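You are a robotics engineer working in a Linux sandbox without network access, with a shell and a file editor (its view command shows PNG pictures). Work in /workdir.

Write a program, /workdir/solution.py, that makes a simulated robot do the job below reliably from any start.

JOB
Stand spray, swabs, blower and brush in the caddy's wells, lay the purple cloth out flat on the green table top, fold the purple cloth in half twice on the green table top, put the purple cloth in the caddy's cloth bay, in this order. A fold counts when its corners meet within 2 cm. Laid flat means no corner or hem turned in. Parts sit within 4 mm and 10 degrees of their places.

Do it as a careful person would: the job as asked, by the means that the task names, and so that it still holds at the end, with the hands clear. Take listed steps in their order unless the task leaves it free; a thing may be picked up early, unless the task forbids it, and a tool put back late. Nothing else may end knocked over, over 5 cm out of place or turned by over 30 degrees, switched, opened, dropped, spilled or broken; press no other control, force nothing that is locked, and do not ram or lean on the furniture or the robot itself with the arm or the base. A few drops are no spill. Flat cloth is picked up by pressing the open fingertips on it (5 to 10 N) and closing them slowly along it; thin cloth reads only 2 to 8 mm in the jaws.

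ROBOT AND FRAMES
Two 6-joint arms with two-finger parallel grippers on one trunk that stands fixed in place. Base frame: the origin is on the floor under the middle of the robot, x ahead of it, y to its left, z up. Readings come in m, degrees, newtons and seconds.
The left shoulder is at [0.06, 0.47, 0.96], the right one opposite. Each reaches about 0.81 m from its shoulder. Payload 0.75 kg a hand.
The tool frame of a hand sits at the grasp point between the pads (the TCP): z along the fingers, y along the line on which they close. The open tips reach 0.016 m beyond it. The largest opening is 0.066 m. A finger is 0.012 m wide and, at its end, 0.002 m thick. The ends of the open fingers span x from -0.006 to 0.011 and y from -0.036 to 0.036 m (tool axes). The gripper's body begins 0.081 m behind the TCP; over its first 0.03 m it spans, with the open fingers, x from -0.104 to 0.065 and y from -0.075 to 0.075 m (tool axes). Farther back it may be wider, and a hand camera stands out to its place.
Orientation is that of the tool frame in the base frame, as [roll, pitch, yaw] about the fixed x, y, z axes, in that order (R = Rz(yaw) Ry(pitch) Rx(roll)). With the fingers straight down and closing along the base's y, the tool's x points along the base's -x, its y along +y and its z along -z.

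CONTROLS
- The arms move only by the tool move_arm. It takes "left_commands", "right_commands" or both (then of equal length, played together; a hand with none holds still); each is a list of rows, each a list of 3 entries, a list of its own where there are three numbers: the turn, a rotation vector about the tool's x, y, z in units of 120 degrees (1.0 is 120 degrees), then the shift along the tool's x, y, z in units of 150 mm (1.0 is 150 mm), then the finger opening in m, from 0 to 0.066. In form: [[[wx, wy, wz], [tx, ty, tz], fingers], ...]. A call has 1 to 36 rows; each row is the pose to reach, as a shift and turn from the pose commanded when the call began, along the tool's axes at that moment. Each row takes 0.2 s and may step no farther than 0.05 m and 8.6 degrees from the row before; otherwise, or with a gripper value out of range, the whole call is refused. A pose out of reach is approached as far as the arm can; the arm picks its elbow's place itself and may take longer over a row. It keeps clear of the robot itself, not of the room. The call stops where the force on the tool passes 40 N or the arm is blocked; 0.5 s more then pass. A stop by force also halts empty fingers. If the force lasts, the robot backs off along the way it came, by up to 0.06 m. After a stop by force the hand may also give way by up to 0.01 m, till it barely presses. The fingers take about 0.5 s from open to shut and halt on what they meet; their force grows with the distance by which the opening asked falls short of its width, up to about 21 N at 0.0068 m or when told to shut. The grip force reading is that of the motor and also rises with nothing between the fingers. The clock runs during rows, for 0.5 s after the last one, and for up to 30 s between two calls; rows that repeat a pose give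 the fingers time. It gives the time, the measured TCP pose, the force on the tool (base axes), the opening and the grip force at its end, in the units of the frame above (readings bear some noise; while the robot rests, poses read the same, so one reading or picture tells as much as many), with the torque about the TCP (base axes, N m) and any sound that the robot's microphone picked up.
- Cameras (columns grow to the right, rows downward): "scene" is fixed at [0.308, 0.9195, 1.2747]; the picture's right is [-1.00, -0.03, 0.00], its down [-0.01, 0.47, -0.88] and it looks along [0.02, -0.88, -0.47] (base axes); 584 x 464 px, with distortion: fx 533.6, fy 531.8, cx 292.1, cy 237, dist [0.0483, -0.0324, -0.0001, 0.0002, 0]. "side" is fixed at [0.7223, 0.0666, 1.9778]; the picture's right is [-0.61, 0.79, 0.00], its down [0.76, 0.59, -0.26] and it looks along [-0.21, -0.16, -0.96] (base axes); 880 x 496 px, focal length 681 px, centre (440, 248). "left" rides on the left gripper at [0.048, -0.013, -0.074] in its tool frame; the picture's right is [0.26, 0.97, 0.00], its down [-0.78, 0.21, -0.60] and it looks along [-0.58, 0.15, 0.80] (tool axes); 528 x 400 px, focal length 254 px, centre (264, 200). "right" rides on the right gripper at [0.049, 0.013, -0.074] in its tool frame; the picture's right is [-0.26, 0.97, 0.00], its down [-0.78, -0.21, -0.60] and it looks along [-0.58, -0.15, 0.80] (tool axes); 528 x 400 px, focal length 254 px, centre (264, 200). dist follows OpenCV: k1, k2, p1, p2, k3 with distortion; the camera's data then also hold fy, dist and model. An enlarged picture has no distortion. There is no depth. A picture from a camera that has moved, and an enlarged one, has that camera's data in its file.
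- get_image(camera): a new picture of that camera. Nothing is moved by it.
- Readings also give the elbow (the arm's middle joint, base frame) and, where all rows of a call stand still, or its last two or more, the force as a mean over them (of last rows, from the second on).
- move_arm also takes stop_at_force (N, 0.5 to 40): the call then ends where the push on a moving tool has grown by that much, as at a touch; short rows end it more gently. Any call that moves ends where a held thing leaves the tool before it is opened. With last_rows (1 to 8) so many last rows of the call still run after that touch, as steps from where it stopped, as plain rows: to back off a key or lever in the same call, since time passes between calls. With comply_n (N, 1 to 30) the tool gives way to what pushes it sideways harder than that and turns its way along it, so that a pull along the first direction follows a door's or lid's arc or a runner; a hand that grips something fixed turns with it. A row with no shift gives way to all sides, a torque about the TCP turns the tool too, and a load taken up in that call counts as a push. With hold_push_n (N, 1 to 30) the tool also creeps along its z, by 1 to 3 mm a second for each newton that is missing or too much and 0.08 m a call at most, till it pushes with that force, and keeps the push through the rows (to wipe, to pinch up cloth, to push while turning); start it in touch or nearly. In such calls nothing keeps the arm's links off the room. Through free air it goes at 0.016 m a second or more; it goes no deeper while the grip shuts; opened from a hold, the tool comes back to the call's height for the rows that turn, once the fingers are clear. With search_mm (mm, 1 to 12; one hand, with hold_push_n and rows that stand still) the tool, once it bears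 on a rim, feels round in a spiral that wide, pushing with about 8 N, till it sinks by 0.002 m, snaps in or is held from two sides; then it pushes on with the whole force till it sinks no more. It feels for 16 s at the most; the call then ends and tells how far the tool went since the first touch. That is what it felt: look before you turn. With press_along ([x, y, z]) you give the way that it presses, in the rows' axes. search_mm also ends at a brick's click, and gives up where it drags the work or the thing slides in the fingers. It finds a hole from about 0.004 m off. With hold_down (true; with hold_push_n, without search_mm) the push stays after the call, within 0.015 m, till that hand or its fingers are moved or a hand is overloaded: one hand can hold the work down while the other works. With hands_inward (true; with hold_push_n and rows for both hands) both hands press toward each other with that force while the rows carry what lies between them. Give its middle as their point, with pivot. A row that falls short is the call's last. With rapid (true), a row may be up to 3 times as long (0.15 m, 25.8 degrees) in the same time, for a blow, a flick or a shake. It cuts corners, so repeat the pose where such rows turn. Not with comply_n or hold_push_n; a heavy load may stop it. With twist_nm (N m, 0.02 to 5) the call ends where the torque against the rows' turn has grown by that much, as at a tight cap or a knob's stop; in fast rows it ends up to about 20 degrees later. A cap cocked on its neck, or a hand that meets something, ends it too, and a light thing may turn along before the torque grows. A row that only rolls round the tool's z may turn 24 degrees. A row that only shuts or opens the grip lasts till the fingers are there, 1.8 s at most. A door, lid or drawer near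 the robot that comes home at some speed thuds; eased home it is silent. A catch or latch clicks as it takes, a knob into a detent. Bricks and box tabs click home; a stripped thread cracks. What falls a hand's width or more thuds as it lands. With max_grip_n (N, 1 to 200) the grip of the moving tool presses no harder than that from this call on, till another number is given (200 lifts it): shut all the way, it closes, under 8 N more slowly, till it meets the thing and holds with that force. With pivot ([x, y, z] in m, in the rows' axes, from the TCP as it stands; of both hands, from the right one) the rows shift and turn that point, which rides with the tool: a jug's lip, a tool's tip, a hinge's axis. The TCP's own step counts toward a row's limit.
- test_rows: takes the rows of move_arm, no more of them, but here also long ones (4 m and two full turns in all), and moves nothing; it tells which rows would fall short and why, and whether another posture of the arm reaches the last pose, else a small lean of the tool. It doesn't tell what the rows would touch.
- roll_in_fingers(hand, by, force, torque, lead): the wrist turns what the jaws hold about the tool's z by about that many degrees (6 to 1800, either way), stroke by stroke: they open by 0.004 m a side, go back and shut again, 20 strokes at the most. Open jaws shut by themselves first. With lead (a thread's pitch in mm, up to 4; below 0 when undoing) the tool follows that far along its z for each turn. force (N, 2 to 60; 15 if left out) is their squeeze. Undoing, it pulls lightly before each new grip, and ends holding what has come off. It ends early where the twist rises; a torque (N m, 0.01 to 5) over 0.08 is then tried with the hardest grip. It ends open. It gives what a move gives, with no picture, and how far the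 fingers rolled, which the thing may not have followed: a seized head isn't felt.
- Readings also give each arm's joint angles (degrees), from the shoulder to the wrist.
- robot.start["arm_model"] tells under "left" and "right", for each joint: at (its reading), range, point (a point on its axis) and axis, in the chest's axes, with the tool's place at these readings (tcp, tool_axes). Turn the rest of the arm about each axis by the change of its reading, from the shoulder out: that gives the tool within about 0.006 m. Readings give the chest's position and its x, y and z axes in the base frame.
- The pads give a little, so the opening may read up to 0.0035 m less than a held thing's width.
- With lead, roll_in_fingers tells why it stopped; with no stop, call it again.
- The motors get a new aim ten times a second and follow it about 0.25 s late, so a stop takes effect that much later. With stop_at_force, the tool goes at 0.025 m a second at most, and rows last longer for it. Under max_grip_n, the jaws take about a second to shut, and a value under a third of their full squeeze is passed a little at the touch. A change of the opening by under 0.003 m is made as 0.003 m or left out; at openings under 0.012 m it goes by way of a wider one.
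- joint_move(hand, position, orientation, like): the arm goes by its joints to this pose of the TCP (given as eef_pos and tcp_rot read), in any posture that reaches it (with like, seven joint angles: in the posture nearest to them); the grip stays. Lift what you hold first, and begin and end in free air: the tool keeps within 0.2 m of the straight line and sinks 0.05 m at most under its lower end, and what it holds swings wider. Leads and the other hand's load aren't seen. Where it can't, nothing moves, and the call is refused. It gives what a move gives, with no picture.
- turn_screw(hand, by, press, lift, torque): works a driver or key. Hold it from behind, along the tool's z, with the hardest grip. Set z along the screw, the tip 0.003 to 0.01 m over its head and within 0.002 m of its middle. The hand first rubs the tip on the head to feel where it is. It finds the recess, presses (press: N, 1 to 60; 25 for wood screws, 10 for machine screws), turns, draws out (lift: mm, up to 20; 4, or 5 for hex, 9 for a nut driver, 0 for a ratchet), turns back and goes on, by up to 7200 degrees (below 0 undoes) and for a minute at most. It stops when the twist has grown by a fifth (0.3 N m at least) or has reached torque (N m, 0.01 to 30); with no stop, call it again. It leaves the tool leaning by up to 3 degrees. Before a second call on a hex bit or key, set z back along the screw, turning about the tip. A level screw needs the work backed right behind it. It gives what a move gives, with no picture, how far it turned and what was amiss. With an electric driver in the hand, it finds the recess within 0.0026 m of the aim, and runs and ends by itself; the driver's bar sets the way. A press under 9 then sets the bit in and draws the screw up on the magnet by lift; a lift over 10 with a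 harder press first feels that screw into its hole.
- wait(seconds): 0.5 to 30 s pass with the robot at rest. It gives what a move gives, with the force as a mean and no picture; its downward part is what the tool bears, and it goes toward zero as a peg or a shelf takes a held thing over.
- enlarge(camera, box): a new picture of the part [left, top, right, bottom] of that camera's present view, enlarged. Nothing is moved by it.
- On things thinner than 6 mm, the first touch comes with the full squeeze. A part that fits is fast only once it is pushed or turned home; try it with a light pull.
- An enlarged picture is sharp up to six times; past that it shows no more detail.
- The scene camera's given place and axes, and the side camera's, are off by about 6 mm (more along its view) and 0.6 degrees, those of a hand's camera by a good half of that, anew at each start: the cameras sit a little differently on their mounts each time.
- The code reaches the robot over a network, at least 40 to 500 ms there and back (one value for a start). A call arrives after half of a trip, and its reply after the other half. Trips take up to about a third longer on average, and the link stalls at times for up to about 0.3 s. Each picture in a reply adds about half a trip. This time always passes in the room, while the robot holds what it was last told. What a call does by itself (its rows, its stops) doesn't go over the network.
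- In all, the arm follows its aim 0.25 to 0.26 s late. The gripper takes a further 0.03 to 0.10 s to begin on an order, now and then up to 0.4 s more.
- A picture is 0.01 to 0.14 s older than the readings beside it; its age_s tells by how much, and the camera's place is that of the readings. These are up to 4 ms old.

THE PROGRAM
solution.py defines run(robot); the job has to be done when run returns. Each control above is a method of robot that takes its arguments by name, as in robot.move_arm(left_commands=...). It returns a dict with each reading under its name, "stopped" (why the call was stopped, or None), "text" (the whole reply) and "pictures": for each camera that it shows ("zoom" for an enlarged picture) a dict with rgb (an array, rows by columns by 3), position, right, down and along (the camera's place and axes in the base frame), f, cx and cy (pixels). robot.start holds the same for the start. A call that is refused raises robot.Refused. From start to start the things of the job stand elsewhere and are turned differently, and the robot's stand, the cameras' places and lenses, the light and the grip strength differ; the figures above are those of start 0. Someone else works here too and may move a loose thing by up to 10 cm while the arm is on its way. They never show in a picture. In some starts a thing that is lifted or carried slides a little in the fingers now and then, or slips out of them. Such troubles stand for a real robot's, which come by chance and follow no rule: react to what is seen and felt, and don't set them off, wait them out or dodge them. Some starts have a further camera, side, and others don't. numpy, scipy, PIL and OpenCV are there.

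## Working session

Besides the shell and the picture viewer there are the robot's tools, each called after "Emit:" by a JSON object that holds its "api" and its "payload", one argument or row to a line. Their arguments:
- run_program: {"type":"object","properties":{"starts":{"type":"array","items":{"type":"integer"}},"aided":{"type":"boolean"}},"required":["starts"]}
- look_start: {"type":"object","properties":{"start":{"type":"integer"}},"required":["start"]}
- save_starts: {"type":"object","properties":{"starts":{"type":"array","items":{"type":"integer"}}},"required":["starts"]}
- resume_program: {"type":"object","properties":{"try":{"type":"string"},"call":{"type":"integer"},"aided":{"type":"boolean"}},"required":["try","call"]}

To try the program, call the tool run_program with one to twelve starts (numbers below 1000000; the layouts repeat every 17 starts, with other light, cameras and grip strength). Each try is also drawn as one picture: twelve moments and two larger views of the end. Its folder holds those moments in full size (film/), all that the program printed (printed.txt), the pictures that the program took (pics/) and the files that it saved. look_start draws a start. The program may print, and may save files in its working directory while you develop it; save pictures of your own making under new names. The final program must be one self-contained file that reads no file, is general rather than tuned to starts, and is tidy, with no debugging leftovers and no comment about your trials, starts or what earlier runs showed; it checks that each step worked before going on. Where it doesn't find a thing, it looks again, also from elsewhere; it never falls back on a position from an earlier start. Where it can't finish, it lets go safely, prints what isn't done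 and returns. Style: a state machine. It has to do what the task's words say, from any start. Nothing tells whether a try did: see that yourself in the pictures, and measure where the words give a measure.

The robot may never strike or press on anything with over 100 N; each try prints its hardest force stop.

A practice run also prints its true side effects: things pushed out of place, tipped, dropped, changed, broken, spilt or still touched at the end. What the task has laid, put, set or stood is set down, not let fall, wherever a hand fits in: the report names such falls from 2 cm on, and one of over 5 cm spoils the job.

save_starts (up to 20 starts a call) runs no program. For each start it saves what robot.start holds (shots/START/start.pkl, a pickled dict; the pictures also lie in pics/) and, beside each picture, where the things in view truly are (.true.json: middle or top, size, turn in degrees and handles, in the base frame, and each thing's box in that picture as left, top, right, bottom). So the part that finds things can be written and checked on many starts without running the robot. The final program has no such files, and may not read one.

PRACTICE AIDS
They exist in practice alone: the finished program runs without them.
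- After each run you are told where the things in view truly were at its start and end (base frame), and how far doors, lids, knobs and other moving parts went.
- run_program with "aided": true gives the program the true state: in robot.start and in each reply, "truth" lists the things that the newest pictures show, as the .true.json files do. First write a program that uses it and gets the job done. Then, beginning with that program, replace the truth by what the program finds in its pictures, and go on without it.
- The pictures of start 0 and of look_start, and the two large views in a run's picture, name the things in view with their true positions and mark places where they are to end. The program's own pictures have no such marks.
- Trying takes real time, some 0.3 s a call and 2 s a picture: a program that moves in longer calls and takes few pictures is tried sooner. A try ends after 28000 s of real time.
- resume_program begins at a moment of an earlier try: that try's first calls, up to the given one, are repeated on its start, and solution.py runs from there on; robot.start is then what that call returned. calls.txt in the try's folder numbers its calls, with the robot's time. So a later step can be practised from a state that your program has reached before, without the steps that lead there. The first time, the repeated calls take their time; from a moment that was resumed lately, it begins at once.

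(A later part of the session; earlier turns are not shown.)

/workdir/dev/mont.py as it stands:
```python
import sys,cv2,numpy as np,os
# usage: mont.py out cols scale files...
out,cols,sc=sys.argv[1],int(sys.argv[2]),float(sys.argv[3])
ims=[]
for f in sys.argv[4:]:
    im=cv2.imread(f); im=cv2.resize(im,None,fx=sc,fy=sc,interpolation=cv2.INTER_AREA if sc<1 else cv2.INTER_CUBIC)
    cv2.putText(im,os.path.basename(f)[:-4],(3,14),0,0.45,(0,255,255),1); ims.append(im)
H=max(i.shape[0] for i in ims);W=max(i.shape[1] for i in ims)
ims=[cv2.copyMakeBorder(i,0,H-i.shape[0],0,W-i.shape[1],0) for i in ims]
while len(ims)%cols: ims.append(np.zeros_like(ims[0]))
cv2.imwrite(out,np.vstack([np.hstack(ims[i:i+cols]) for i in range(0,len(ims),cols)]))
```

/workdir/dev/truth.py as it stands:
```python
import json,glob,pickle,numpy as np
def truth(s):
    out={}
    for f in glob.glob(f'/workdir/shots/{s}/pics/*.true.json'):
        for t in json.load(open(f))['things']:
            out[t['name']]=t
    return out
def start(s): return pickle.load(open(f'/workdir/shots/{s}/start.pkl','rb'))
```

Emit:
{"api": "run_program", "payload": {
  "starts": [6,14,3],
  "aided": true
}}

```text
start 6: the program ran to its end; ended at 120 s after 107 calls; force stops 0; side effects: none; picture: runs/004_start6/film.png
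truly, at the start (base frame, m): blue spray bottle middle [0.308, 0.324, 0.79], turned -14.0 degrees; white swab pot middle [0.31, -0.099, 0.777], turned -27.0 degrees; red dust blower middle [0.258, 0.215, 0.794], turned 77.0 degrees; dusting brush middle [0.27, 0.0, 0.793], turned 87.0 degrees; purple cloth middle [0.443, -0.366, 0.759], its own corners [[0.427, -0.244, 0.741], [0.413, -0.341, 0.741], [0.442, -0.511, 0.741], [0.493, -0.34, 0.741]], 21% lying open; green table top top [0.486, -0.158, 0.74], turned 90.0 degrees; caddy's cloth bay top [0.45, 0.076, 0.744], turned -90.0 degrees; yellow cleaning caddy middle [0.45, 0.14, 0.753], turned -90.0 degrees
truly, at the end (base frame, m): blue spray bottle middle [0.308, 0.324, 0.79], turned -14.0 degrees; white swab pot middle [0.31, -0.099, 0.777], turned -27.0 degrees; red dust blower middle [0.258, 0.215, 0.794], turned 77.0 degrees; dusting brush middle [0.27, 0.0, 0.793], turned 87.0 degrees; purple cloth middle [0.443, -0.366, 0.759], its own corners [[0.427, -0.244, 0.741], [0.413, -0.341, 0.741], [0.442, -0.511, 0.741], [0.493, -0.34, 0.741]], 21% lying open; green table top top [0.486, -0.158, 0.74], turned 90.0 degrees; caddy's cloth bay top [0.45, 0.076, 0.744], turned -90.0 degrees

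start 14: the program ran to its end; ended at 118 s after 107 calls; force stops 0; side effects: none; picture: runs/004_start14/film.png
truly, at the start (base frame, m): blue spray bottle middle [0.241, 0.327, 0.79], turned 9.0 degrees; white swab pot middle [0.23, 0.119, 0.777], turned -56.0 degrees; red dust blower middle [0.229, 0.233, 0.794], turned 4.0 degrees; dusting brush middle [0.227, -0.075, 0.793], turned -28.0 degrees; purple cloth middle [0.395, -0.216, 0.754], its own corners [[0.383, -0.095, 0.741], [0.348, -0.18, 0.74], [0.341, -0.326, 0.741], [0.454, -0.198, 0.741]], 26% lying open; green table top top [0.436, -0.108, 0.74], turned 90.0 degrees; caddy's cloth bay top [0.4, 0.126, 0.744], turned -90.0 degrees; yellow cleaning caddy middle [0.4, 0.19, 0.753], turned -90.0 degrees
truly, at the end (base frame, m): blue spray bottle middle [0.241, 0.327, 0.79], turned 9.0 degrees; white swab pot middle [0.23, 0.119, 0.777], turned -56.0 degrees; red dust blower middle [0.229, 0.233, 0.794], turned 4.0 degrees; dusting brush middle [0.227, -0.075, 0.793], turned -28.0 degrees; purple cloth middle [0.395, -0.216, 0.754], its own corners [[0.383, -0.095, 0.741], [0.348, -0.18, 0.74], [0.341, -0.326, 0.741], [0.454, -0.198, 0.741]], 26% lying open; green table top top [0.436, -0.108, 0.74], turned 90.0 degrees; caddy's cloth bay top [0.4, 0.126, 0.744], turned -90.0 degrees

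start 3: the program ran to its end; ended at 104 s after 107 calls; force stops 0; side effects: none; picture: runs/004_start3/film.png
truly, at the start (base frame, m): blue spray bottle middle [0.345, 0.308, 0.79], turned 56.0 degrees; white swab pot middle [0.314, 0.147, 0.777], turned -174.0 degrees; red dust blower middle [0.334, 0.236, 0.794], turned -68.0 degrees; dusting brush middle [0.306, 0.041, 0.793], turned -149.0 degrees; purple cloth middle [0.588, -0.215, 0.753], its own corners [[0.579, -0.1, 0.75], [0.541, -0.179, 0.741], [0.562, -0.341, 0.741], [0.681, -0.206, 0.741]], 24% lying open; green table top top [0.536, -0.108, 0.74], turned 90.0 degrees; caddy's cloth bay top [0.5, 0.126, 0.744], turned -90.0 degrees; yellow cleaning caddy middle [0.5, 0.19, 0.753], turned -90.0 degrees
truly, at the end (base frame, m): blue spray bottle middle [0.345, 0.308, 0.79], turned 56.0 degrees; white swab pot middle [0.314, 0.147, 0.777], turned -174.0 degrees; red dust blower middle [0.334, 0.236, 0.794], turned -68.0 degrees; dusting brush middle [0.306, 0.041, 0.793], turned -149.0 degrees; purple cloth middle [0.588, -0.215, 0.753], its own corners [[0.579, -0.1, 0.75], [0.541, -0.179, 0.741], [0.562, -0.341, 0.741], [0.681, -0.206, 0.741]], 24% lying open; green table top top [0.536, -0.108, 0.74], turned 90.0 degrees; caddy's cloth bay top [0.5, 0.126, 0.744], turned -90.0 degrees
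```

```bash
cd /workdir; ls runs/004_start3/pics/*zoom.png; P=runs/004_start3/pics; Q=runs/004_start6/pics; python3 dev/mont.py dev/m.png 2 1 $(ls $P/*zoom.png | head -2); python3 - <<'E'
import pickle,cv2,numpy as np
rows=[]
for s in (3,6):
    L=pickle.load(open(f'runs/004_start{s}/log.pkl','rb'))
    ims=[cv2.resize(l['pic']['rgb'][...,::-1],None,fx=460/l['pic']['rgb'].shape[0],fy=460/l['pic']['rgb'].shape[0]) for l in L[3:7]]
    print([l['pic']['rgb'].shape for l in L[:7]])
    rows+=ims
cv2.imwrite('dev/m2.png',np.hstack(rows))
E
```

```text
runs/004_start3/pics/004_zoom.png
runs/004_start3/pics/005_zoom.png
runs/004_start3/pics/006_zoom.png
runs/004_start3/pics/007_zoom.png
runs/004_start3/pics/008_zoom.png
runs/004_start3/pics/009_zoom.png
runs/004_start3/pics/010_zoom.png
[(496, 880, 3), (496, 880, 3), (462, 584, 3), (462, 584, 3), (462, 584, 3), (462, 584, 3), (462, 584, 3)]
[(496, 880, 3), (496, 880, 3), (462, 584, 3), (462, 584, 3), (462, 584, 3), (462, 584, 3), (462, 584, 3)]
```

View /workdir/dev/m.png

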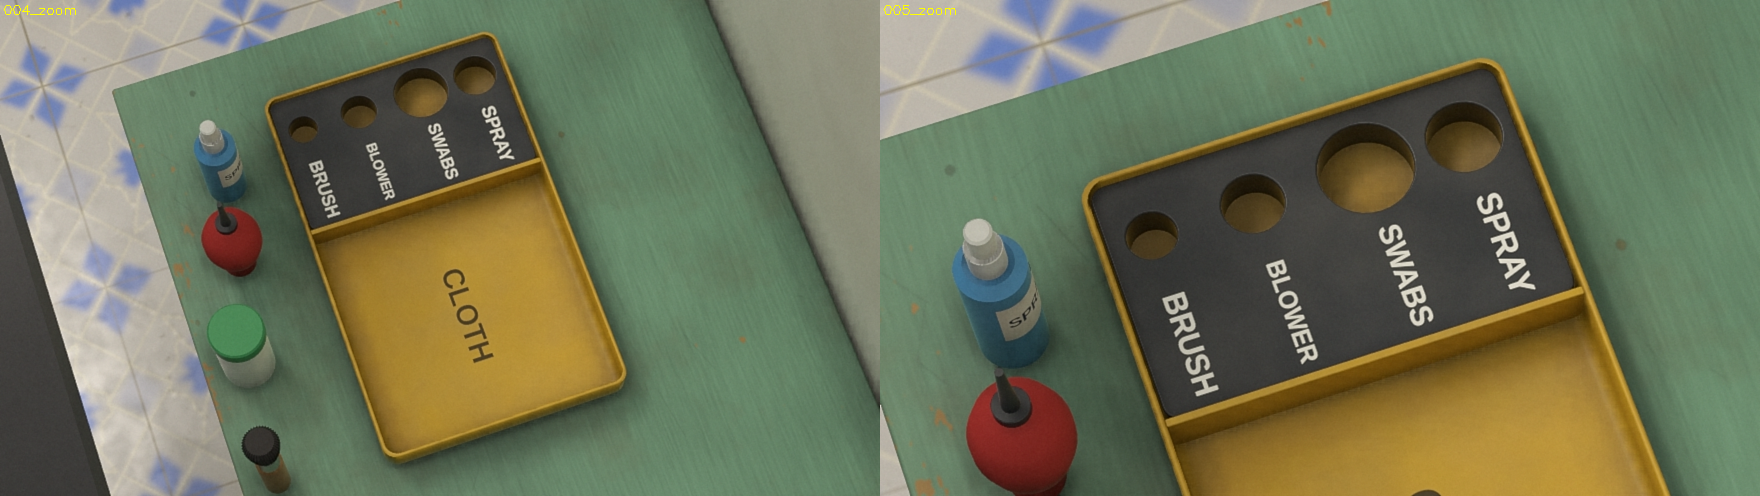

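View /workdir/dev/m2.png

```text
read_image /workdir/dev/m2.png failed: ret.returncode=1, ret.stderr=b'convert: the picture is 4648x460 pixels; each side may be at most 4096\n'
```

```bash
cd /workdir; cat > dev/prof.py <<'E'
import pickle,cv2,numpy as np
rows=[]
for s in (6,14):
    L=pickle.load(open(f'runs/004_start{s}/log.pkl','rb'))
    ims=[]
    for l in L[3:7]:
        p=l['pic']; c=np.array(l['truth'][l['tag']]['centre'])
        a=np.array(p['position'])-c; a[2]=0; a/=np.linalg.norm(a); t=np.array([-a[1],a[0],0])
        u,z=np.meshgrid(np.arange(-0.045,0.045,0.00025),np.arange(0.875,0.72,-0.00025))
        P=c*[1,1,0]+u[...,None]*t+z[...,None]*np.array([0,0,1.]); d=P-p['position']; w=d@p['along']
        im=cv2.remap(p['rgb'][...,::-1],(p['cx']-.5+p['f']*(d@p['right'])/w).astype('f'),(p['cy']-.5+p['f']*(d@p['down'])/w).astype('f'),cv2.INTER_CUBIC)
        im=np.clip(im*1.3,0,255).astype('u1')
        for k in range(0,620,40): cv2.line(im,(0,k+20),(12,k+20),(0,255,255),1)
        for k in range(20,360,40): cv2.line(im,(k,0),(k,10),(0,255,255),1)
        ims.append(im)
    rows.append(np.hstack(ims))
cv2.imwrite('dev/m2.png',np.vstack(rows[:1]))
E
python3 dev/prof.py
```

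```text
(no output)
```

View /workdir/dev/m2.png

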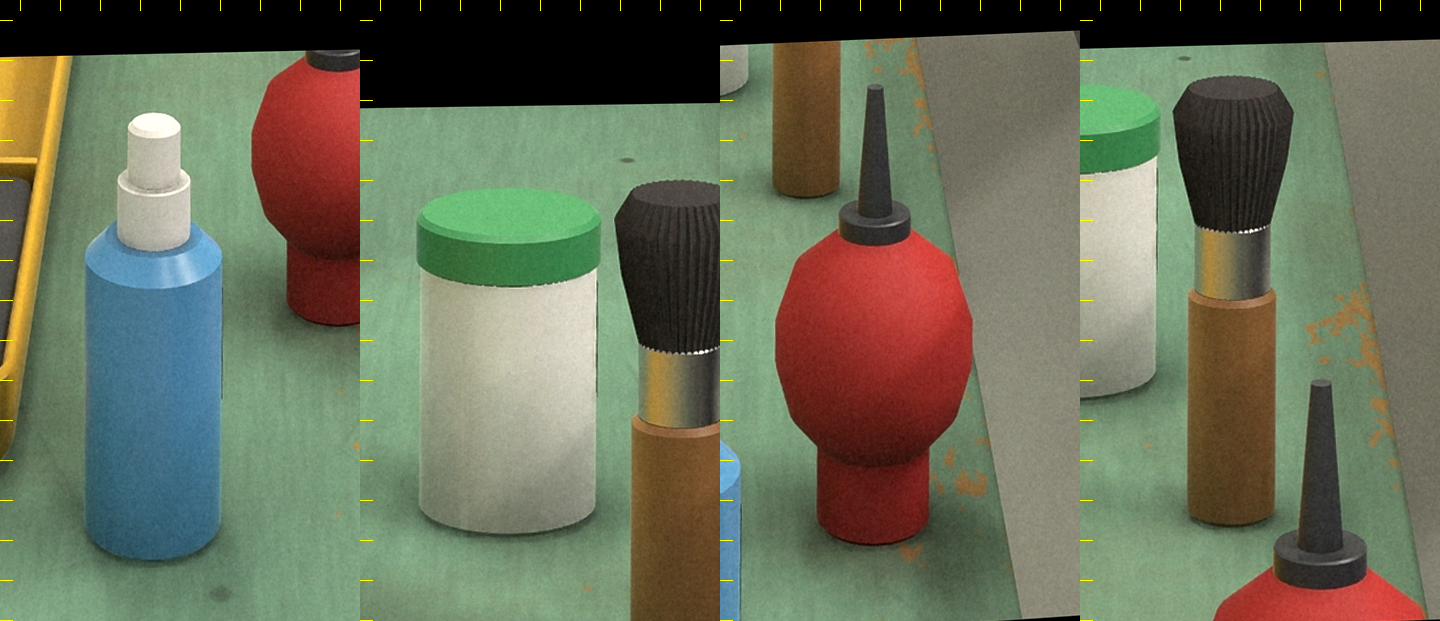

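```bash
cd /workdir
cat > dev/cad0.py <<'E'
import pickle,cv2,numpy as np
L=pickle.load(open('runs/004_start3/log.pkl','rb'))
l=L[0];p=l['pic'];c=np.array(l['truth']['yellow cleaning caddy']['centre'])
u,v=np.meshgrid(np.arange(-0.125,0.125,0.0003333),np.arange(0.19,-0.19,-0.0003333))
P=np.stack([c[0]+u,c[1]+v,0*u+0.764],-1); d=P-p['position']; w=d@p['along']
im=cv2.remap(p['rgb'][...,::-1],(p['cx']-.5+p['f']*(d@p['right'])/w).astype('f'),(p['cy']-.5+p['f']*(d@p['down'])/w).astype('f'),cv2.INTER_CUBIC)
cv2.imwrite('dev/m.png',im[:560])
E
python3 dev/cad0.py
```

```text
(no output)
```

View /workdir/dev/m.png

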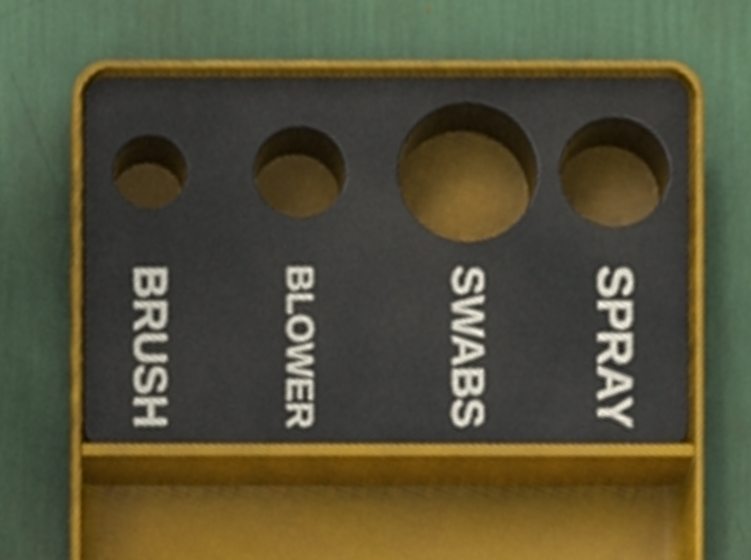

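```bash
cd /workdir; cat > dev/fit0.py <<'E'
import pickle,cv2,numpy as np,sys
from scipy.spatial.transform import Rotation as Rot
from scipy.optimize import least_squares
from scipy import ndimage as ndi
class Cam:
    def __init__(s,p):
        s.rgb=p['rgb']; s.p=np.array(p['position'],float); M=np.array([p['right'],p['down'],p['along']],float).T
        U,_,V=np.linalg.svd(M); s.R=U@V; s.f=p['f']; s.c=np.array([p['cx'],p['cy']])-0.5
    def proj(s,P):
        d=(P-s.p)@s.R; return s.c+s.f*d[...,:2]/np.maximum(d[...,2:],1e-3)
    def moved(s,x):
        import copy; o=copy.copy(s); o.p=s.p+x[:3]; o.R=Rot.from_rotvec(x[3:]).as_matrix()@s.R; return o
def rrect(a,b,r,step=0.006):
    P=[];N=[]
    for k,(sx,sy) in enumerate([(1,1),(-1,1),(-1,-1),(1,-1)]):
        for t in np.radians(90*k+np.array([15,45,75])):
            n=np.array([np.cos(t),np.sin(t)]); P.append(np.array([sx*(a-r),sy*(b-r)])+r*n); N.append(n)
    for s in(-1,1):
        for y in np.arange(-b+r+.002,b-r,step): P.append([s*a,y]);N.append([s,0])
        for x in np.arange(-a+r+.002,a-r,step): P.append([x,s*b]);N.append([0,s])
    return np.array(P),np.array(N,float)
G0=np.array([-.0795,-.0292,.0268,.0755,.133,.0127,.0156,.0236,.0185,.022,.041,.004,.037,0.026])
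def edges(G,eye):
    # points, normals pointing to the yellow side
    out=[]
    P,N=rrect(.105,.17,.012); facing=((eye[:2]-P)*N).sum(1)>0
    out.append((np.c_[P,np.where(facing,0,G[13])],-N,np.where(facing,0,1)))
    P,N=rrect(.105-G[11],.17-G[11],.008); k=P[:,1]>0.045; P,N=P[k],N[k]
    x=np.arange(-.09,.091,.006); P=np.r_[P,np.c_[x,0*x+G[10]]]; N=np.r_[N,np.c_[0*x,0*x-1]]
    facing=((eye[:2]-P)*N).sum(1)<0
    out.append((np.c_[P,np.where(facing,G[9],G[13])],N,np.where(facing,2,3)))
    t=np.arange(20)*np.pi/10; n=np.c_[np.cos(t),np.sin(t)]
    for i in range(4):
        out.append((np.c_[np.array([G[i],G[4]])+G[5+i]*n,0*t+G[9]],-n,np.full(20,4+i)))
    return [np.concatenate(a) for a in zip(*out)]
def yel(rgb):
    f=rgb.astype('f'); return f[...,0]-f[...,2]
def classes(rgb):
    f=cv2.GaussianBlur(rgb.astype('f'),(0,0),1); r,g,b=f.transpose(2,0,1); s=r+g+b+10
    y=((r-b)/s>0.16)&(g>0.55*r)&(r>g); gr=((g-r)/s>0.04)&((g-b)/s>0.02)
    return y,gr
def coarse(cam,org):
    y,gr=classes(cam.rgb); sc=np.where(y,1.,0)-gr*1.
    res=.003; u,v=np.meshgrid(np.arange(-.22,.22,res),np.arange(-.28,.28,res))
    q=cam.proj(np.stack([u+org[0],v+org[1],0*u+.76],-1)).astype('f')
    Y=cv2.remap(y.astype('f'),q[...,0],q[...,1],cv2.INTER_LINEAR);Gm=cv2.remap(gr.astype('f'),q[...,0],q[...,1],cv2.INTER_LINEAR)
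    a,b=np.meshgrid(np.arange(-.135,.135,res),np.arange(-.2,.2,res))
    ins=(abs(a)<.105)&(abs(b)<.17); dark=(abs(a)<.1)&(b>.041)&(b<.166)
    tY=np.where(ins&~dark,1.,-1).astype('f'); tG=np.where(ins,-1.,1).astype('f')
    m=cv2.matchTemplate(Y,tY,cv2.TM_CCORR)+cv2.matchTemplate(Gm,tG,cv2.TM_CCORR)
    j,i=np.unravel_index(m.argmax(),m.shape); d=np.array([-.22+.135+i*res,-.28+.2+j*res,0])
    a=org+[0,0,.02]-cam.p; b=a+d; w=np.cross(b/np.linalg.norm(b),a/np.linalg.norm(a))
    return np.r_[0,0,0,w]
def measure(cam,org,G,L,mask):
    P,N,K=edges(G,cam.p-org); P=P+org
    T=np.c_[-N[:,1],N[:,0],0*N[:,0]]; q=cam.proj(P); t=cam.proj(P+1e-3*T)-q; t/=np.linalg.norm(t,axis=1)[:,None]
    n=np.c_[-t[:,1],t[:,0]]; n*=np.sign(((cam.proj(P+1e-3*np.c_[N,0*N[:,0]])-q)*n).sum(1))[:,None]
    s=np.arange(-L-2,L+2.01,.5); Y=yel(cam.rgb)
    S=q[:,None]+s[None,:,None]*n[:,None]
    pr=sum(ndi.map_coordinates(Y,[(S+k*t[:,None])[...,1],(S+k*t[:,None])[...,0]],order=1,cval=np.nan) for k in(-1,0,1))/3
    bad=ndi.map_coordinates(mask.astype('f'),[S[...,1],S[...,0]],order=1,cval=1).max(1)>0
    g=ndi.gaussian_filter1d(np.nan_to_num(pr),1.4,axis=1,order=1)[:,3:-3]*2; s=s[3:-3]
    i=np.clip(g.argmax(1),1,len(s)-2); k=np.arange(len(P)); a,b,c=g[k,i-1],g[k,i],g[k,i+1]
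    off=s[i]+.5*np.clip(.5*(a-c)/np.minimum(a-2*b+c,-1e-6),-1,1)
    ok=~bad&(b>4)&(b>=a)&(b>=c)
    return ok,q+off[:,None]*n,n,cam.p-org
def resid(cam,org,G,m):
    ok,q,n,eye=m; P,N,K=edges(G,eye); return (((cam.proj(P+org)-q)*n).sum(1))[ok],K[ok]
def fit(cam0,org,G,mask,x=None):
    if x is None: x=coarse(cam0,org)
    for L,sp in ((14,.004),(9,.006),(5,.01),(3,.03),(2,.03)):
        m=measure(cam0.moved(x),org,G,L,mask)
        if m[0].sum()<40: return None
        x=least_squares(lambda x:np.r_[resid(cam0.moved(x),org,G,m)[0],x[:3]/sp],x,loss='soft_l1',f_scale=L/8,x_scale=.01).x
    return x,m
def load(s):
    L=pickle.load(open(f'/workdir/runs/004_start{s}/log.pkl','rb')); org=np.array(L[0]['truth']['yellow cleaning caddy']['centre'])*[1,1,0]+[0,0,.74]
    L=[l for l in L if l['tag']=='cal']; masks={}
    for h in('left','right'):
        mx=np.percentile([l['pic']['rgb'].max(2) for l in L if l['cam']==h],85,axis=0)
        masks[h]=cv2.dilate(cv2.morphologyEx((mx<62).astype('u1'),cv2.MORPH_OPEN,np.ones((3,3))),np.ones((5,5)))>0
    return L,org,masks
if __name__=='__main__':
    G=G0.copy(); D=[]
    for s in(3,6,14):
        L,org,masks=load(s)
        for l in L:
            cam=Cam(l['pic']); r=fit(cam,org,G,masks[l['cam']])
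            if r is None: continue
            e,K=resid(cam.moved(r[0]),org,G,r[1]); 
            if len(e)>110 and np.median(abs(e))<.5: D.append([s,l,cam,org,masks[l['cam']],*r])
    print(len(D))
    for it in range(3):
        H=0;b=0
        for d in D:
            s,l,cam,org,mask,x,m=d
            f=lambda z:resid(cam.moved(z[:6]),org,z[6:],m)[0]; z=np.r_[x,G]; e=f(z)
            J=np.array([(f(z+1e-5*v)-e)/1e-5 for v in np.eye(len(z))]).T; w=1/np.sqrt(1+(e/.3)**2)
            A=J.T*w@J; g=J.T*w@e; Ki=A[6:,:6]@np.linalg.inv(A[:6,:6]); H=H+A[6:,6:]-Ki@A[:6,6:]; b=b+g[6:]-Ki@g[:6]
        free=[i for i in range(14) if i not in(12,)]
        G[free]-=np.linalg.solve(H[np.ix_(free,free)],b[free]); print((G*1000).round(2))
        for d in D: d[5:]=fit(d[2],d[3],G,d[4],d[5])
    E=[resid(d[2].moved(d[5]),d[3],G,d[6]) for d in D]; e=np.concatenate([a for a,_ in E]);K=np.concatenate([a for _,a in E])
    for k in range(8): print(k,(K==k).sum(),np.median(e[K==k]).round(2),np.median(abs(e[K==k])).round(2))
    pickle.dump((G,[(d[0],d[1]['cam'],d[1]['r'],{k:v for k,v in d[1]['pic'].items() if k!='rgb'},d[5],int(d[6][0].sum())) for d in D]),open('/workdir/dev/cal.pkl','wb'))
    for d in D:
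        if d[0]==3: print(d[1]['cam'],np.round(d[1]['r'][d[1]['cam']+'_joint angles']),(d[5][:3]*1000).round(1),np.degrees(d[5][3:]).round(2),d[6][0].sum())
E
time python3 dev/fit0.py
```

```text
144
[-79.14 -29.02  27.14  76.3  134.61  11.91  14.86  22.82  17.78  15.43
  41.22   3.3   37.    20.78]
[-79.01 -28.92  27.23  76.39 134.77  11.86  14.83  22.79  17.76  13.4
  41.29   3.19  37.    18.86]
[-78.96 -28.87  27.26  76.42 134.79  11.85  14.82  22.78  17.75  12.75
  41.27   3.17  37.    18.23]
0 5909 -0.03 0.13
1 13657 0.01 0.11
2 8282 0.04 0.17
3 4684 0.0 0.25
4 1448 -0.03 0.23
5 1633 -0.06 0.23
6 2137 -0.05 0.2
7 1839 -0.04 0.19
left [ 13.  -8.   0. 104.   4.  75. -43.] [-3.6  6.6  0.9] [ 1.93  0.67 -0.42] 304
left [ 16.   6.   0.  98.   3.  72. -50.] [-0.4  6.6  1. ] [ 1.9   0.72 -0.63] 312
left [ 18. -16.   0. 102.   4.  89. -17.] [-5.   6.   1.8] [ 2.    0.6  -0.22] 294
left [ 21.  34.   0.  54.  14. 103.  53.] [-3.  -5.2 -0.3] [ 2.34  0.57 -0.42] 290
left [29. 20.  0. 74.  2. 92. 31.] [-4.4 -3.7  0.4] [ 2.55  0.25 -0.29] 310
left [ 45.  13.   0. 101. -18.  59.  81.] [-5.4 -4.  -3.2] [ 2.07 -0.24 -0.36] 276
left [ 63.  10.   0. 106. -31.  64. 113.] [-3.7 -7.5 -5.4] [ 1.97 -1.09  0.03] 275
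left [ 12.   7.   0.  93.   6.  77. -44.] [-3.   6.1 -0.2] [ 1.92  0.65 -0.52] 324
left [ 62.  19.   0.  92. -27.  72. 116.] [-3.9 -7.8 -5.8] [ 1.99 -1.14  0.02] 253
left [22. 37.  0. 57. 11. 99. 54.] [-2.9 -5.3 -0.9] [ 2.42  0.56 -0.41] 267
left [ 21.  28.   0.  73.   2.  79. -66.] [2.4 6.1 0.7] [ 1.92  0.49 -0.56] 281
left [ 14. -11.   0. 123.  12.  50. -28.] [-5.4  6.6 -2.7] [ 1.59  0.82 -1.11] 332
left [  4.  -6.   0.  94.   7.  84. -53.] [-5.9  6.5 -1.4] [ 1.69  0.65 -0.19] 301
left [ 29. -26.   0. 111.   0.  83.  12.] [-8.1  3.9 -2.3] [ 2.12 -0.09 -0.11] 303
left [ 25.  25.   0.  70.  -7.  91. -59.] [2.1 4.3 2.7] [ 2.    0.32 -0.18] 325
left [ 62.   0.   0. 111. -26.  63.  94.] [-4.5 -5.  -5.1] [ 2.05 -1.07  0.08] 298
left [44. -6.  0. 96. -8. 85. 40.] [-5.4 -5.9 -0.7] [ 2.94 -0.25  0.18] 307
left [  1.  16.   0.  93.  22.  66. -93.] [ 0.7  7.1 -3.1] [ 1.35  1.01 -1.11] 326
left [ 52.  15.   0.  84. -15.  80.  98.] [-5.5 -7.3 -3.1] [ 2.12 -0.64 -0.01] 276
left [ 52.  -9.   0. 104. -14.  80.  63.] [-6.1 -5.  -3.1] [ 2.49 -0.7   0.19] 310
left [ 22.  29.   0.  58.  -1. 106. -18.] [-2.7  1.   2.3] [ 2.28  0.33 -0.09] 324
left [ 48.  18.   0.  81. -10.  80.  96.] [-5.2 -7.  -2.8] [ 2.18 -0.52 -0.17] 283
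left [ 41. -20.   0. 108.  -8.  82.  26.] [-6.4  0.3 -1.3] [ 2.4  -0.32  0.13] 305
left [29. 23.  0. 86.  3. 75. 17.] [-3.5  1.3  0.9] [ 2.05  0.45 -0.69] 272
right [ 49.   7.   0. 105.   4.  36. -27.] [  5.  -22.5  -5.8] [ 2.77  3.29 -1.36] 217
right [ 66.   8.   0.  99. -15.  44.  16.] [  3.5 -12.2   0.1] [ 1.87  3.94 -1.58] 235
right [61. 38.  0. 60. -5. 54. 14.] [ 0.2 -0.2 -6.8] [ 1.63  2.55 -1.71] 247
right [ 49.  30.   0.  76.  12.  51. -16.] [  3.1 -11.3  -2.1] [ 2.36  3.2  -1.57] 210
right [54. 34.  0. 56.  7. 70. -5.] [-0.7 -4.1 -3.2] [ 1.88  2.82 -1.26] 259
right [ 41.  29.   0.  61.  15.  74. -27.] [  5.1 -15.2  -7.9] [ 3.17  2.94 -1.01] 233
right [ 51.  36.   0.  62.   7.  60. -10.] [ 2.7 -7.3 -2.4] [ 2.24  3.31 -1.52] 225
right [ 51.  25.   0.  82.   6.  41. -20.] [  5.  -12.4  -1.8] [ 2.41  3.79 -1.77] 228
right [63. 10.  0. 90. -9. 52. 12.] [ 3.1 -9.3 -0.6] [ 2.    3.67 -1.41] 252
right [ 72.  40.   0.  60. -21.  61.  36.] [ 3.2 -0.5 -7.8] [ 1.43  2.95 -1.73] 211
right [58. 18.  0. 76. -3. 64. 17.] [ 1.6 -5.9 -2.8] [ 2.06  3.02 -1.41] 242
right [ 45.  32.   0.  78.  22.  41. -44.] [  7.  -14.3  -3.3] [ 2.54  4.01 -1.82] 223
right [ 29.  30.   0.  71.  30.  63. -71.] [  2.9 -22.6 -13.7] [ 3.7   2.24 -1.29] 235
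right [ 40.  39.   0.  50.  19.  71. -53.] [  1.4 -14.9  -9.8] [ 3.03  2.57 -1.  ] 240
right [61. 35.  0. 53. -5. 75. 10.] [-1.9 -1.1 -6.7] [ 1.67  2.52 -1.27] 233
right [ 40.  25.   0.  84.  20.  47. -44.] [  6.5 -19.4  -8.4] [ 3.14  3.05 -1.36] 208
right [ 70.  31.   0.  72. -23.  51.  52.] [ 3.6  0.4 -7.6] [ 1.55  2.83 -1.79] 235
right [ 47.  24.   0.  72.  12.  66. -15.] [  3.5 -12.3  -3.4] [ 2.55  3.17 -1.29] 237
right [ 49.  13.   0.  95.  14.  40. -32.] [  3.6 -16.   -3.6] [ 2.62  3.39 -1.55] 261
right [63. 27.  0. 51. -7. 83. 19.] [-1.3 -2.2 -5.9] [ 1.66  2.63 -0.81] 272
right [ 44.  20.   0.  88.  20.  52. -38.] [  1.3 -16.4  -7.3] [ 2.87  2.74 -1.71] 279
right [ 50.  27.   0.  88.  16.  33. -43.] [  2.6 -16.1  -5.1] [ 2.3   3.2  -1.77] 235
right [ 46.  31.   0.  77.  20.  44. -35.] [  6.8 -13.2  -2.8] [ 2.55  3.78 -1.57] 229
right [ 49.  16.   0.  92.  11.  41. -28.] [  4.3 -16.4  -3.7] [ 2.7   3.37 -1.53] 232
real	1m3.296s
user	1m3.221s
sys	0m0.176s
```

```bash
cd /workdir; cat > dev/fit1.py <<'E'
import sys; sys.path.insert(0,'dev')
import fit0; from fit0 import *
def yel(rgb):
    f=rgb.astype('f'); return np.clip((f[...,0]-f[...,2])/(f.sum(2)+5),-.02,.26)*400
fit0.yel=yel
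G=G0.copy(); D=[]
for s in(3,6,14):
    L=pickle.load(open(f'/workdir/runs/004_start{s}/log.pkl','rb')); org=np.array(L[0]['truth']['yellow cleaning caddy']['centre'])*[1,1,0]+[0,0,.74]
    for l in L[:3]:
        cam=Cam(l['pic']); mask=np.zeros(cam.rgb.shape[:2],bool); r=fit(cam,org,G,mask)
        e,K=resid(cam.moved(r[0]),org,G,r[1]); print(s,l['cam'],len(e),np.median(abs(e)),r[0].round(4))
        if np.median(abs(e))<1: D.append([s,l,cam,org,mask,*r])
for it in range(5):
    H=0;b=0
    for d in D:
        s,l,cam,org,mask,x,m=d
        f=lambda z:np.r_[resid(cam.moved(z[:6]),org,z[6:],m)[0],z[:3]/.01]; z=np.r_[x,G]; e=f(z)
        J=np.array([(f(z+1e-5*v)-e)/1e-5 for v in np.eye(len(z))]).T; w=1/np.sqrt(1+(e/.3)**2)
        A=J.T*w@J; g=J.T*w@e; Ki=A[6:,:6]@np.linalg.inv(A[:6,:6]); H=H+A[6:,6:]-Ki@A[:6,6:]; b=b+g[6:]-Ki@g[:6]
    free=[i for i in range(14) if i not in(12,)]
    G[free]-=np.linalg.solve(H[np.ix_(free,free)],b[free]); print((G*1000).round(2))
    for d in D: d[5:]=fit(d[2],d[3],G,d[4],d[5])
E=[resid(d[2].moved(d[5]),d[3],G,d[6]) for d in D]; e=np.concatenate([a for a,_ in E]);K=np.concatenate([a for _,a in E])
for k in range(8): print(k,(K==k).sum(),np.median(e[K==k]).round(2),np.median(abs(e[K==k])).round(2))
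d=[d for d in D if d[1]['cam']=='scene'][1]; cam=d[2].moved(d[5]); im=cv2.resize(cam.rgb[...,::-1],None,fx=2,fy=2,interpolation=cv2.INTER_CUBIC)
for q in cam.proj(edges(G,cam.p-d[3])[0]+d[3]): cv2.circle(im,tuple(np.round(q*2+.5).astype(int)),1,(0,0,255),-1)
cv2.imwrite('dev/m.png',im[200:800])
E
python3 dev/fit1.py
```

```text
3 side 366 0.39172302336857856 [ 0.0009 -0.0357 -0.0221  0.0298  0.0017  0.0039]
3 side 269 0.3673565794340176 [ 0.     -0.0292 -0.0142  0.0233  0.0021  0.0023]
3 scene 321 0.490627705155529 [-0.0058 -0.0144  0.0057 -0.0013  0.0053  0.0005]
6 side 366 0.6397972144046307 [-0.003  -0.0196 -0.0075  0.0158 -0.0023  0.0006]
6 side 280 0.33106251277632115 [ 0.0109 -0.0269 -0.0048  0.0197  0.0073  0.005 ]
6 scene 140 0.22224303093921288 [ 0.0029 -0.0305 -0.0447 -0.0261  0.0076 -0.0068]
14 side 366 0.4654491234380199 [ 0.0002 -0.0198  0.0008  0.0126 -0.0054 -0.0013]
14 side 293 0.3812713130665387 [ 0.0138 -0.0297 -0.0011  0.0182  0.0016  0.0022]
14 scene 267 0.20743931825592346 [-0.     -0.0053 -0.0019  0.0046  0.0039 -0.0043]
[-79.39 -29.26  26.77  75.76 134.18  12.18  15.15  23.31  18.22  21.79
  41.79   4.15  37.    25.75]
[-79.3  -29.2   26.81  75.89 134.39  12.09  15.11  23.26  18.15  21.17
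  42.     4.17  37.    25.26]
[-79.24 -29.15  26.83  75.94 134.45  12.06  15.09  23.24  18.12  20.61
  42.06   4.18  37.    24.74]
[-79.04 -29.04  26.87  75.92 134.5   12.03  15.07  23.2   18.09  17.88
  42.39   4.28  37.    21.89]
[-79.04 -29.03  26.89  75.95 134.55  12.03  15.06  23.19  18.08  17.9
  42.38   4.24  37.    21.96]
0 512 -0.06 0.31
1 842 0.04 0.17
2 500 0.01 0.29
3 442 -0.02 0.22
4 164 -0.04 0.22
5 170 0.0 0.24
6 174 -0.03 0.32
7 172 -0.03 0.26
```

View /workdir/dev/m.png

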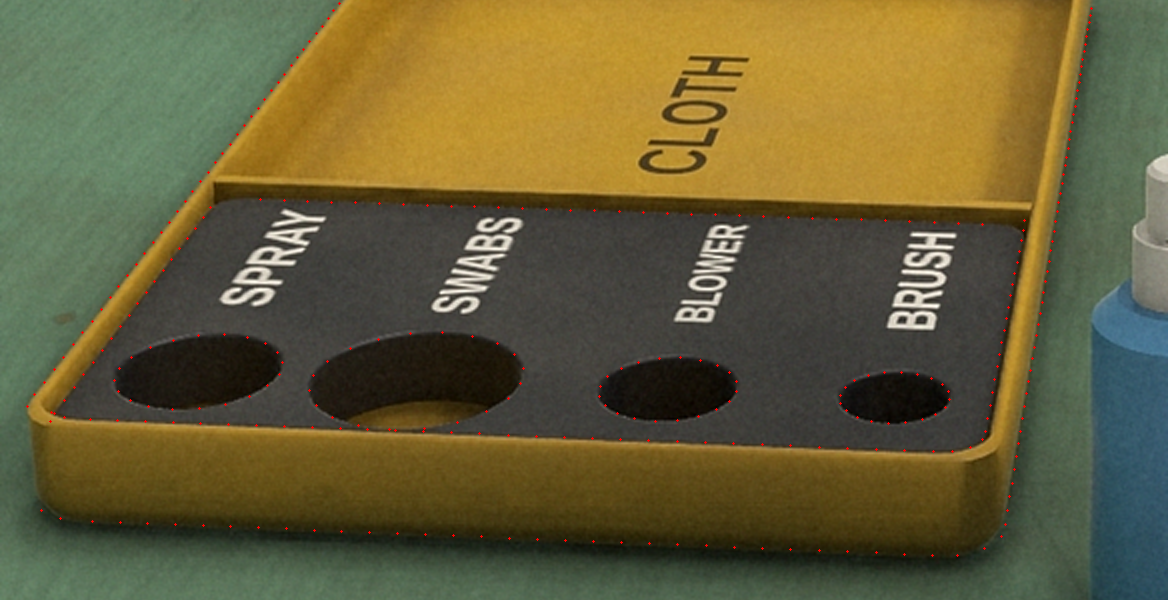

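```bash
cd /workdir; python3 - <<'E'
import re
s=open('dev/fit0.py').read()
s=s.replace("""    out.append((np.c_[P,np.where(facing,0,G[13])],-N,np.where(facing,0,1)))
""","""    a=((eye[:2]-P)*N).sum(1); b=eye[2]-np.where(facing,0,.026); l=np.hypot(a,b); r=np.where(facing,G[12],G[13])
    out.append((np.c_[P+N*(r*(b/l-1))[:,None],np.where(facing,r,.026-r)-r*a/l],-N,np.where(facing,0,1)))
""").replace("np.where(facing,G[9],G[13])","np.where(facing,G[9],.026)").replace(".037,0.026])",".004,0.001])").replace("not in(12,)","not in()")
s=s.replace("return f[...,0]-f[...,2]","return np.clip((f[...,0]-f[...,2])/(f.sum(2)+5),-.02,.26)*400")
open('dev/fit0.py','w').write(s)
s=open('dev/fit1.py').read().replace("not in(12,)","not in()"); open('dev/fit1.py','w').write(s)
E
python3 dev/fit1.py | tail -22; python3 dev/fit0.py | head -12
```

```text
[-78.94 -29.03  26.8   75.7  134.28  12.14  15.11  23.21  18.12  22.65
  42.61   4.47   8.35  -0.21]
[-7.8800e+01 -2.8940e+01  2.6850e+01  7.5740e+01  1.3436e+02  1.2060e+01
  1.5060e+01  2.3180e+01  1.8080e+01  2.2410e+01  4.2770e+01  4.5300e+00
  9.2500e+00  1.1000e-01]
[-7.8750e+01 -2.8890e+01  2.6900e+01  7.5830e+01  1.3445e+02  1.2020e+01
  1.5040e+01  2.3160e+01  1.8060e+01  2.2270e+01  4.2790e+01  4.4800e+00
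  9.1100e+00  1.1000e-01]
[-7.8730e+01 -2.8870e+01  2.6930e+01  7.5860e+01  1.3449e+02  1.2010e+01
  1.5030e+01  2.3150e+01  1.8060e+01  2.2220e+01  4.2790e+01  4.4700e+00
  9.0900e+00  1.0000e-01]
[-7.872e+01 -2.886e+01  2.694e+01  7.587e+01  1.345e+02  1.200e+01
  1.503e+01  2.314e+01  1.805e+01  2.220e+01  4.280e+01  4.460e+00
  9.080e+00  9.000e-02]
0 556 -0.01 0.25
1 842 0.02 0.16
2 500 -0.02 0.36
3 442 0.01 0.14
4 163 -0.03 0.18
5 165 -0.01 0.23
6 166 -0.0 0.29
7 165 -0.03 0.23
128
[-78.65 -28.85  26.76  75.59 134.26  11.71  14.6   22.66  17.35  20.88
  42.64   4.69   7.74   2.2 ]
[-78.51 -28.85  26.68  75.44 134.31  11.6   14.46  22.52  17.2   20.64
  42.96   4.87   8.53   2.69]
[-78.46 -28.85  26.65  75.39 134.33  11.56  14.41  22.47  17.14  20.56
  43.07   4.94   8.8    2.87]
0 5283 0.01 0.12
1 12079 0.01 0.16
2 7285 0.02 0.22
3 4046 0.08 0.21
4 1562 -0.18 0.4
```

```bash
cd /workdir; cat > dev/fit2.py <<'E'
import sys; sys.path.insert(0,'dev')
import fit0; from fit0 import *
G=np.array([-78.8,-28.9,26.9,75.9,134.5,12,15,23.2,18.1,22,42.5,4.2,9,0.3])/1000
def ylin(rgb):
    f=rgb.astype('f'); return f[...,0]-f[...,2]
ynorm=fit0.yel
D=[]
for s in(3,6,14):
    L,org,masks=load(s)
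    for k,l in enumerate(L):
        cam=Cam(l['pic']); fit0.yel=ynorm; r=fit(cam,org,G,masks[l['cam']])
        if r is None: continue
        x=np.r_[r[0],0]; fit0.yel=ylin
        for it in range(2):
            m=measure(cam.moved(x[:6]),org,G,1.5,masks[l['cam']])
            K=resid(cam,org,G,m)[1]
            f=lambda x:(resid(cam.moved(x[:6]),org,G,m)[0]+x[6])*np.where(K==0,.3,1)
            o=least_squares(f,x,loss='soft_l1',f_scale=.25,x_scale=[.01]*6+[1]); x=o.x
        e=f(x); H=o.jac.T@o.jac; C=np.linalg.inv(H)[:6,:6]*.25**2*9
        if len(e)>110 and np.median(abs(e))<.4: D.append((s,l['cam'],l['r'],{k:v for k,v in l['pic'].items() if k!='rgb'},x,C,np.median(abs(e)),k))
print(len(D),np.median([d[6] for d in D]),np.median([d[4][6] for d in D]),np.median([np.sqrt(np.diag(d[5])) for d in D],axis=0))
pickle.dump(D,open('dev/cal.pkl','wb'))
E
python3 dev/fit2.py
cat > dev/arm0.py <<'E'
import sys; sys.path.insert(0,'dev')
import pickle,numpy as np
from truth import start
from scipy.spatial.transform import Rotation as Rot
np.set_printoptions(precision=2,suppress=True,linewidth=200)
D=pickle.load(open('dev/cal.pkl','rb'))
J6=[0,1,3,4,5,6]
def fk(m,q):
    R=np.eye(3);t=np.zeros(3);A=[];P=[]
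    for i in J6:
        a=np.array(m['axis'][i]);a=a/np.linalg.norm(a);p=np.array(m['point'][i])+[0,0,.96]
        A.append(R@a);P.append(R@p+t); Q=Rot.from_rotvec(a*np.radians(q[i]-m['at'][i])).as_matrix()
        t=t+R@(p-Q@p);R=R@Q
    return np.array(A),np.array(P),R@(np.array(m['tcp'])+[0,0,.96])+t,R@np.array(m['tool_axes']).T
def feats(m,d):
    h=d[1];q=d[2][h+'_joint angles'];A,P,tcp,R=fk(m,q);c=d[3]['position']
    J=np.c_[np.cross(A,c-P),A].T
    coms=[(P[1]+P[2])/2,(P[2]+P[4])/2,tcp-.12*R[:,2]];ms=[.8,.7,.8];first=[1,2,5]
    tau=np.array([sum(mm*np.cross(cc-P[j],[0,0,-9.81])@A[j] for cc,mm,f in zip(coms,ms,first) if j<=f) for j in range(6)])
    M=np.zeros((6,6));M[:3,:3]=R;M[3:,3:]=R
    return J,tau,M,np.array(q)[J6],tcp-d[2][h+'_eef_pos']
if __name__=='__main__':
  for s in(3,6,14):
    for h in('left','right'):
        m=start(s)['arm_model'][h];DD=[d for d in D if d[0]==s and d[1]==h];F=[feats(m,d) for d in DD]
        print('==',s,h,len(DD),'fk err',np.abs([f[4] for f in F]).max()*1000)
        for name in('off','off+sag','off+sag+bl','off+sag+bl+ecc'):
            Xs=[];ys=[];Ws=[]
            for i,(d,(J,tau,M,q,_)) in enumerate(zip(DD,F)):
                X=[J*np.radians(2),M*np.r_[[.003]*3,[.006]*3]]
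                if 'sag' in name: X+=[(J*tau)[:,[1,2,3,4]]*np.array([.005,.01,.03,.03])]
                if 'bl' in name:
                    sg=np.sign(q-F[i-1][3]) if i else 0*q
                    X+=[J*sg*.005,(J*np.tanh(tau/.05))[:,[3,4]]*.005]
                if 'ecc' in name: X+=[J*np.sin(np.radians(q))*.01,J*np.cos(np.radians(q))*.01]
                W=np.linalg.inv(np.linalg.cholesky(d[5]+np.diag([.0003**2]*3+[.001**2]*3)));Xs.append(np.hstack(X));ys.append(d[4][:6]);Ws.append(W)
            X=np.vstack([w@x for w,x in zip(Ws,Xs)]);y=np.concatenate([w@v for w,v in zip(Ws,ys)])
            b=np.linalg.solve(X.T@X+np.eye(X.shape[1]),X.T@y);e=np.array([v-x@b for x,v in zip(Xs,ys)])
            print(name,'chi',np.std(y-X@b).round(2),'mm',e[:,:3].std(0)*1000,'deg',np.degrees(e[:,3:].std(0)))
            if name=='off+sag+bl': print('    off',b[:6]*2,'mount',b[6:9]*3,b[9:12]*.34,'sag deg/Nm',np.degrees(b[12:16]*[.005,.01,.03,.03]),'bl',np.degrees(b[16:24]*.005))
E
python3 dev/arm0.py
```

```text
144 0.13621663985563592 0.013255221632810957 [0.00141941 0.00091038 0.00101955 0.00232067 0.00398209 0.00180484]
== 3 left 24 fk err 0.6219114800704029
off chi 1.05 mm [1.51 0.95 1.14] deg [0.13 0.28 0.1 ]
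off+sag chi 0.73 mm [1.33 1.01 1.05] deg [0.14 0.22 0.07]
off+sag+bl chi 0.71 mm [1.29 1.   1.03] deg [0.14 0.21 0.07]
    off [ 0.46  0.86  0.57 -1.64  1.43  0.18] mount [ 4.87  0.63 -5.45] [-0.12  0.08 -0.03] sag deg/Nm [-0.06 -0.44 -0.55  0.17] bl [-0.   -0.02 -0.01 -0.   -0.   -0.03 -0.01  0.03]
off+sag+bl+ecc chi 0.66 mm [1.27 0.93 1.04] deg [0.13 0.2  0.08]
== 3 right 24 fk err 0.5906410853203647
off chi 0.73 mm [1.2  0.59 0.86] deg [0.07 0.11 0.07]
off+sag chi 0.68 mm [1.13 0.53 0.84] deg [0.09 0.1  0.06]
off+sag+bl chi 0.61 mm [1.12 0.44 0.87] deg [0.09 0.1  0.07]
    off [-0.86 -0.47  0.33  2.57  0.31  0.84] mount [0.2  2.65 0.85] [-0.2   0.15  0.01] sag deg/Nm [ 0.03 -0.14  0.09  0.07] bl [ 0.02  0.01 -0.01 -0.02 -0.01 -0.02  0.01  0.01]
off+sag+bl+ecc chi 0.56 mm [1.07 0.41 0.8 ] deg [0.08 0.1  0.07]
== 6 left 24 fk err 0.6313958023291266
off chi 1.4 mm [1.92 1.29 1.58] deg [0.18 0.3  0.07]
off+sag chi 0.99 mm [1.83 1.28 1.35] deg [0.21 0.32 0.07]
off+sag+bl chi 0.96 mm [1.8  1.27 1.3 ] deg [0.2  0.32 0.08]
    off [-0.4  -1.3   0.47  2.2  -1.36  2.4 ] mount [ 2.34 -0.01 -4.83] [ 0.24  0.14 -0.06] sag deg/Nm [ 0.08  0.14  0.64 -0.26] bl [ 0.03 -0.01 -0.02 -0.   -0.01 -0.01  0.04  0.01]
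off+sag+bl+ecc chi 0.77 mm [1.63 1.05 1.16] deg [0.18 0.28 0.09]
== 6 right 24 fk err 0.6896075179061434
off chi 0.57 mm [0.86 0.35 0.59] deg [0.06 0.12 0.05]
off+sag chi 0.49 mm [0.79 0.35 0.52] deg [0.06 0.1  0.05]
off+sag+bl chi 0.46 mm [0.78 0.35 0.52] deg [0.06 0.09 0.05]
    off [ 1.11 -0.72  0.61 -2.47 -0.92  1.32] mount [-3.14 -1.24 -7.49] [-0.    0.43  0.04] sag deg/Nm [ 0.05 -0.08  0.1   0.49] bl [ 0.02  0.    0.   -0.01 -0.01  0.01  0.04 -0.06]
off+sag+bl+ecc chi 0.42 mm [0.77 0.38 0.49] deg [0.06 0.1  0.05]
== 14 left 24 fk err 0.5272993495307743
off chi 1.88 mm [1.22 2.86 1.17] deg [0.27 0.25 0.12]
off+sag chi 1.62 mm [1.18 2.78 1.14] deg [0.31 0.23 0.09]
off+sag+bl chi 1.59 mm [1.19 2.77 1.16] deg [0.31 0.23 0.09]
    off [ 0.88 -0.89  0.24 -1.06 -1.89 -1.16] mount [-6.44 -2.18  0.86] [0.21 0.14 0.09] sag deg/Nm [ 0.05  0.2   1.41 -0.64] bl [ 0.01  0.04  0.   -0.    0.   -0.   -0.01  0.04]
off+sag+bl+ecc chi 1.51 mm [1.17 2.7  1.15] deg [0.3  0.23 0.09]
== 14 right 24 fk err 0.6532519395112679
off chi 0.7 mm [0.99 0.57 0.59] deg [0.08 0.09 0.06]
off+sag chi 0.68 mm [0.98 0.53 0.58] deg [0.08 0.1  0.06]
off+sag+bl chi 0.66 mm [0.99 0.5  0.56] deg [0.08 0.09 0.05]
    off [ 0.09 -0.11  0.23 -1.39  1.88 -1.13] mount [ 2.74 -1.4  -2.09] [-0.46  0.32 -0.03] sag deg/Nm [ 0.02 -0.17 -0.14  0.66] bl [-0.   -0.    0.02 -0.02  0.03 -0.02  0.03 -0.03]
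off+sag+bl+ecc chi 0.59 mm [0.96 0.46 0.59] deg [0.08 0.08 0.06]
```

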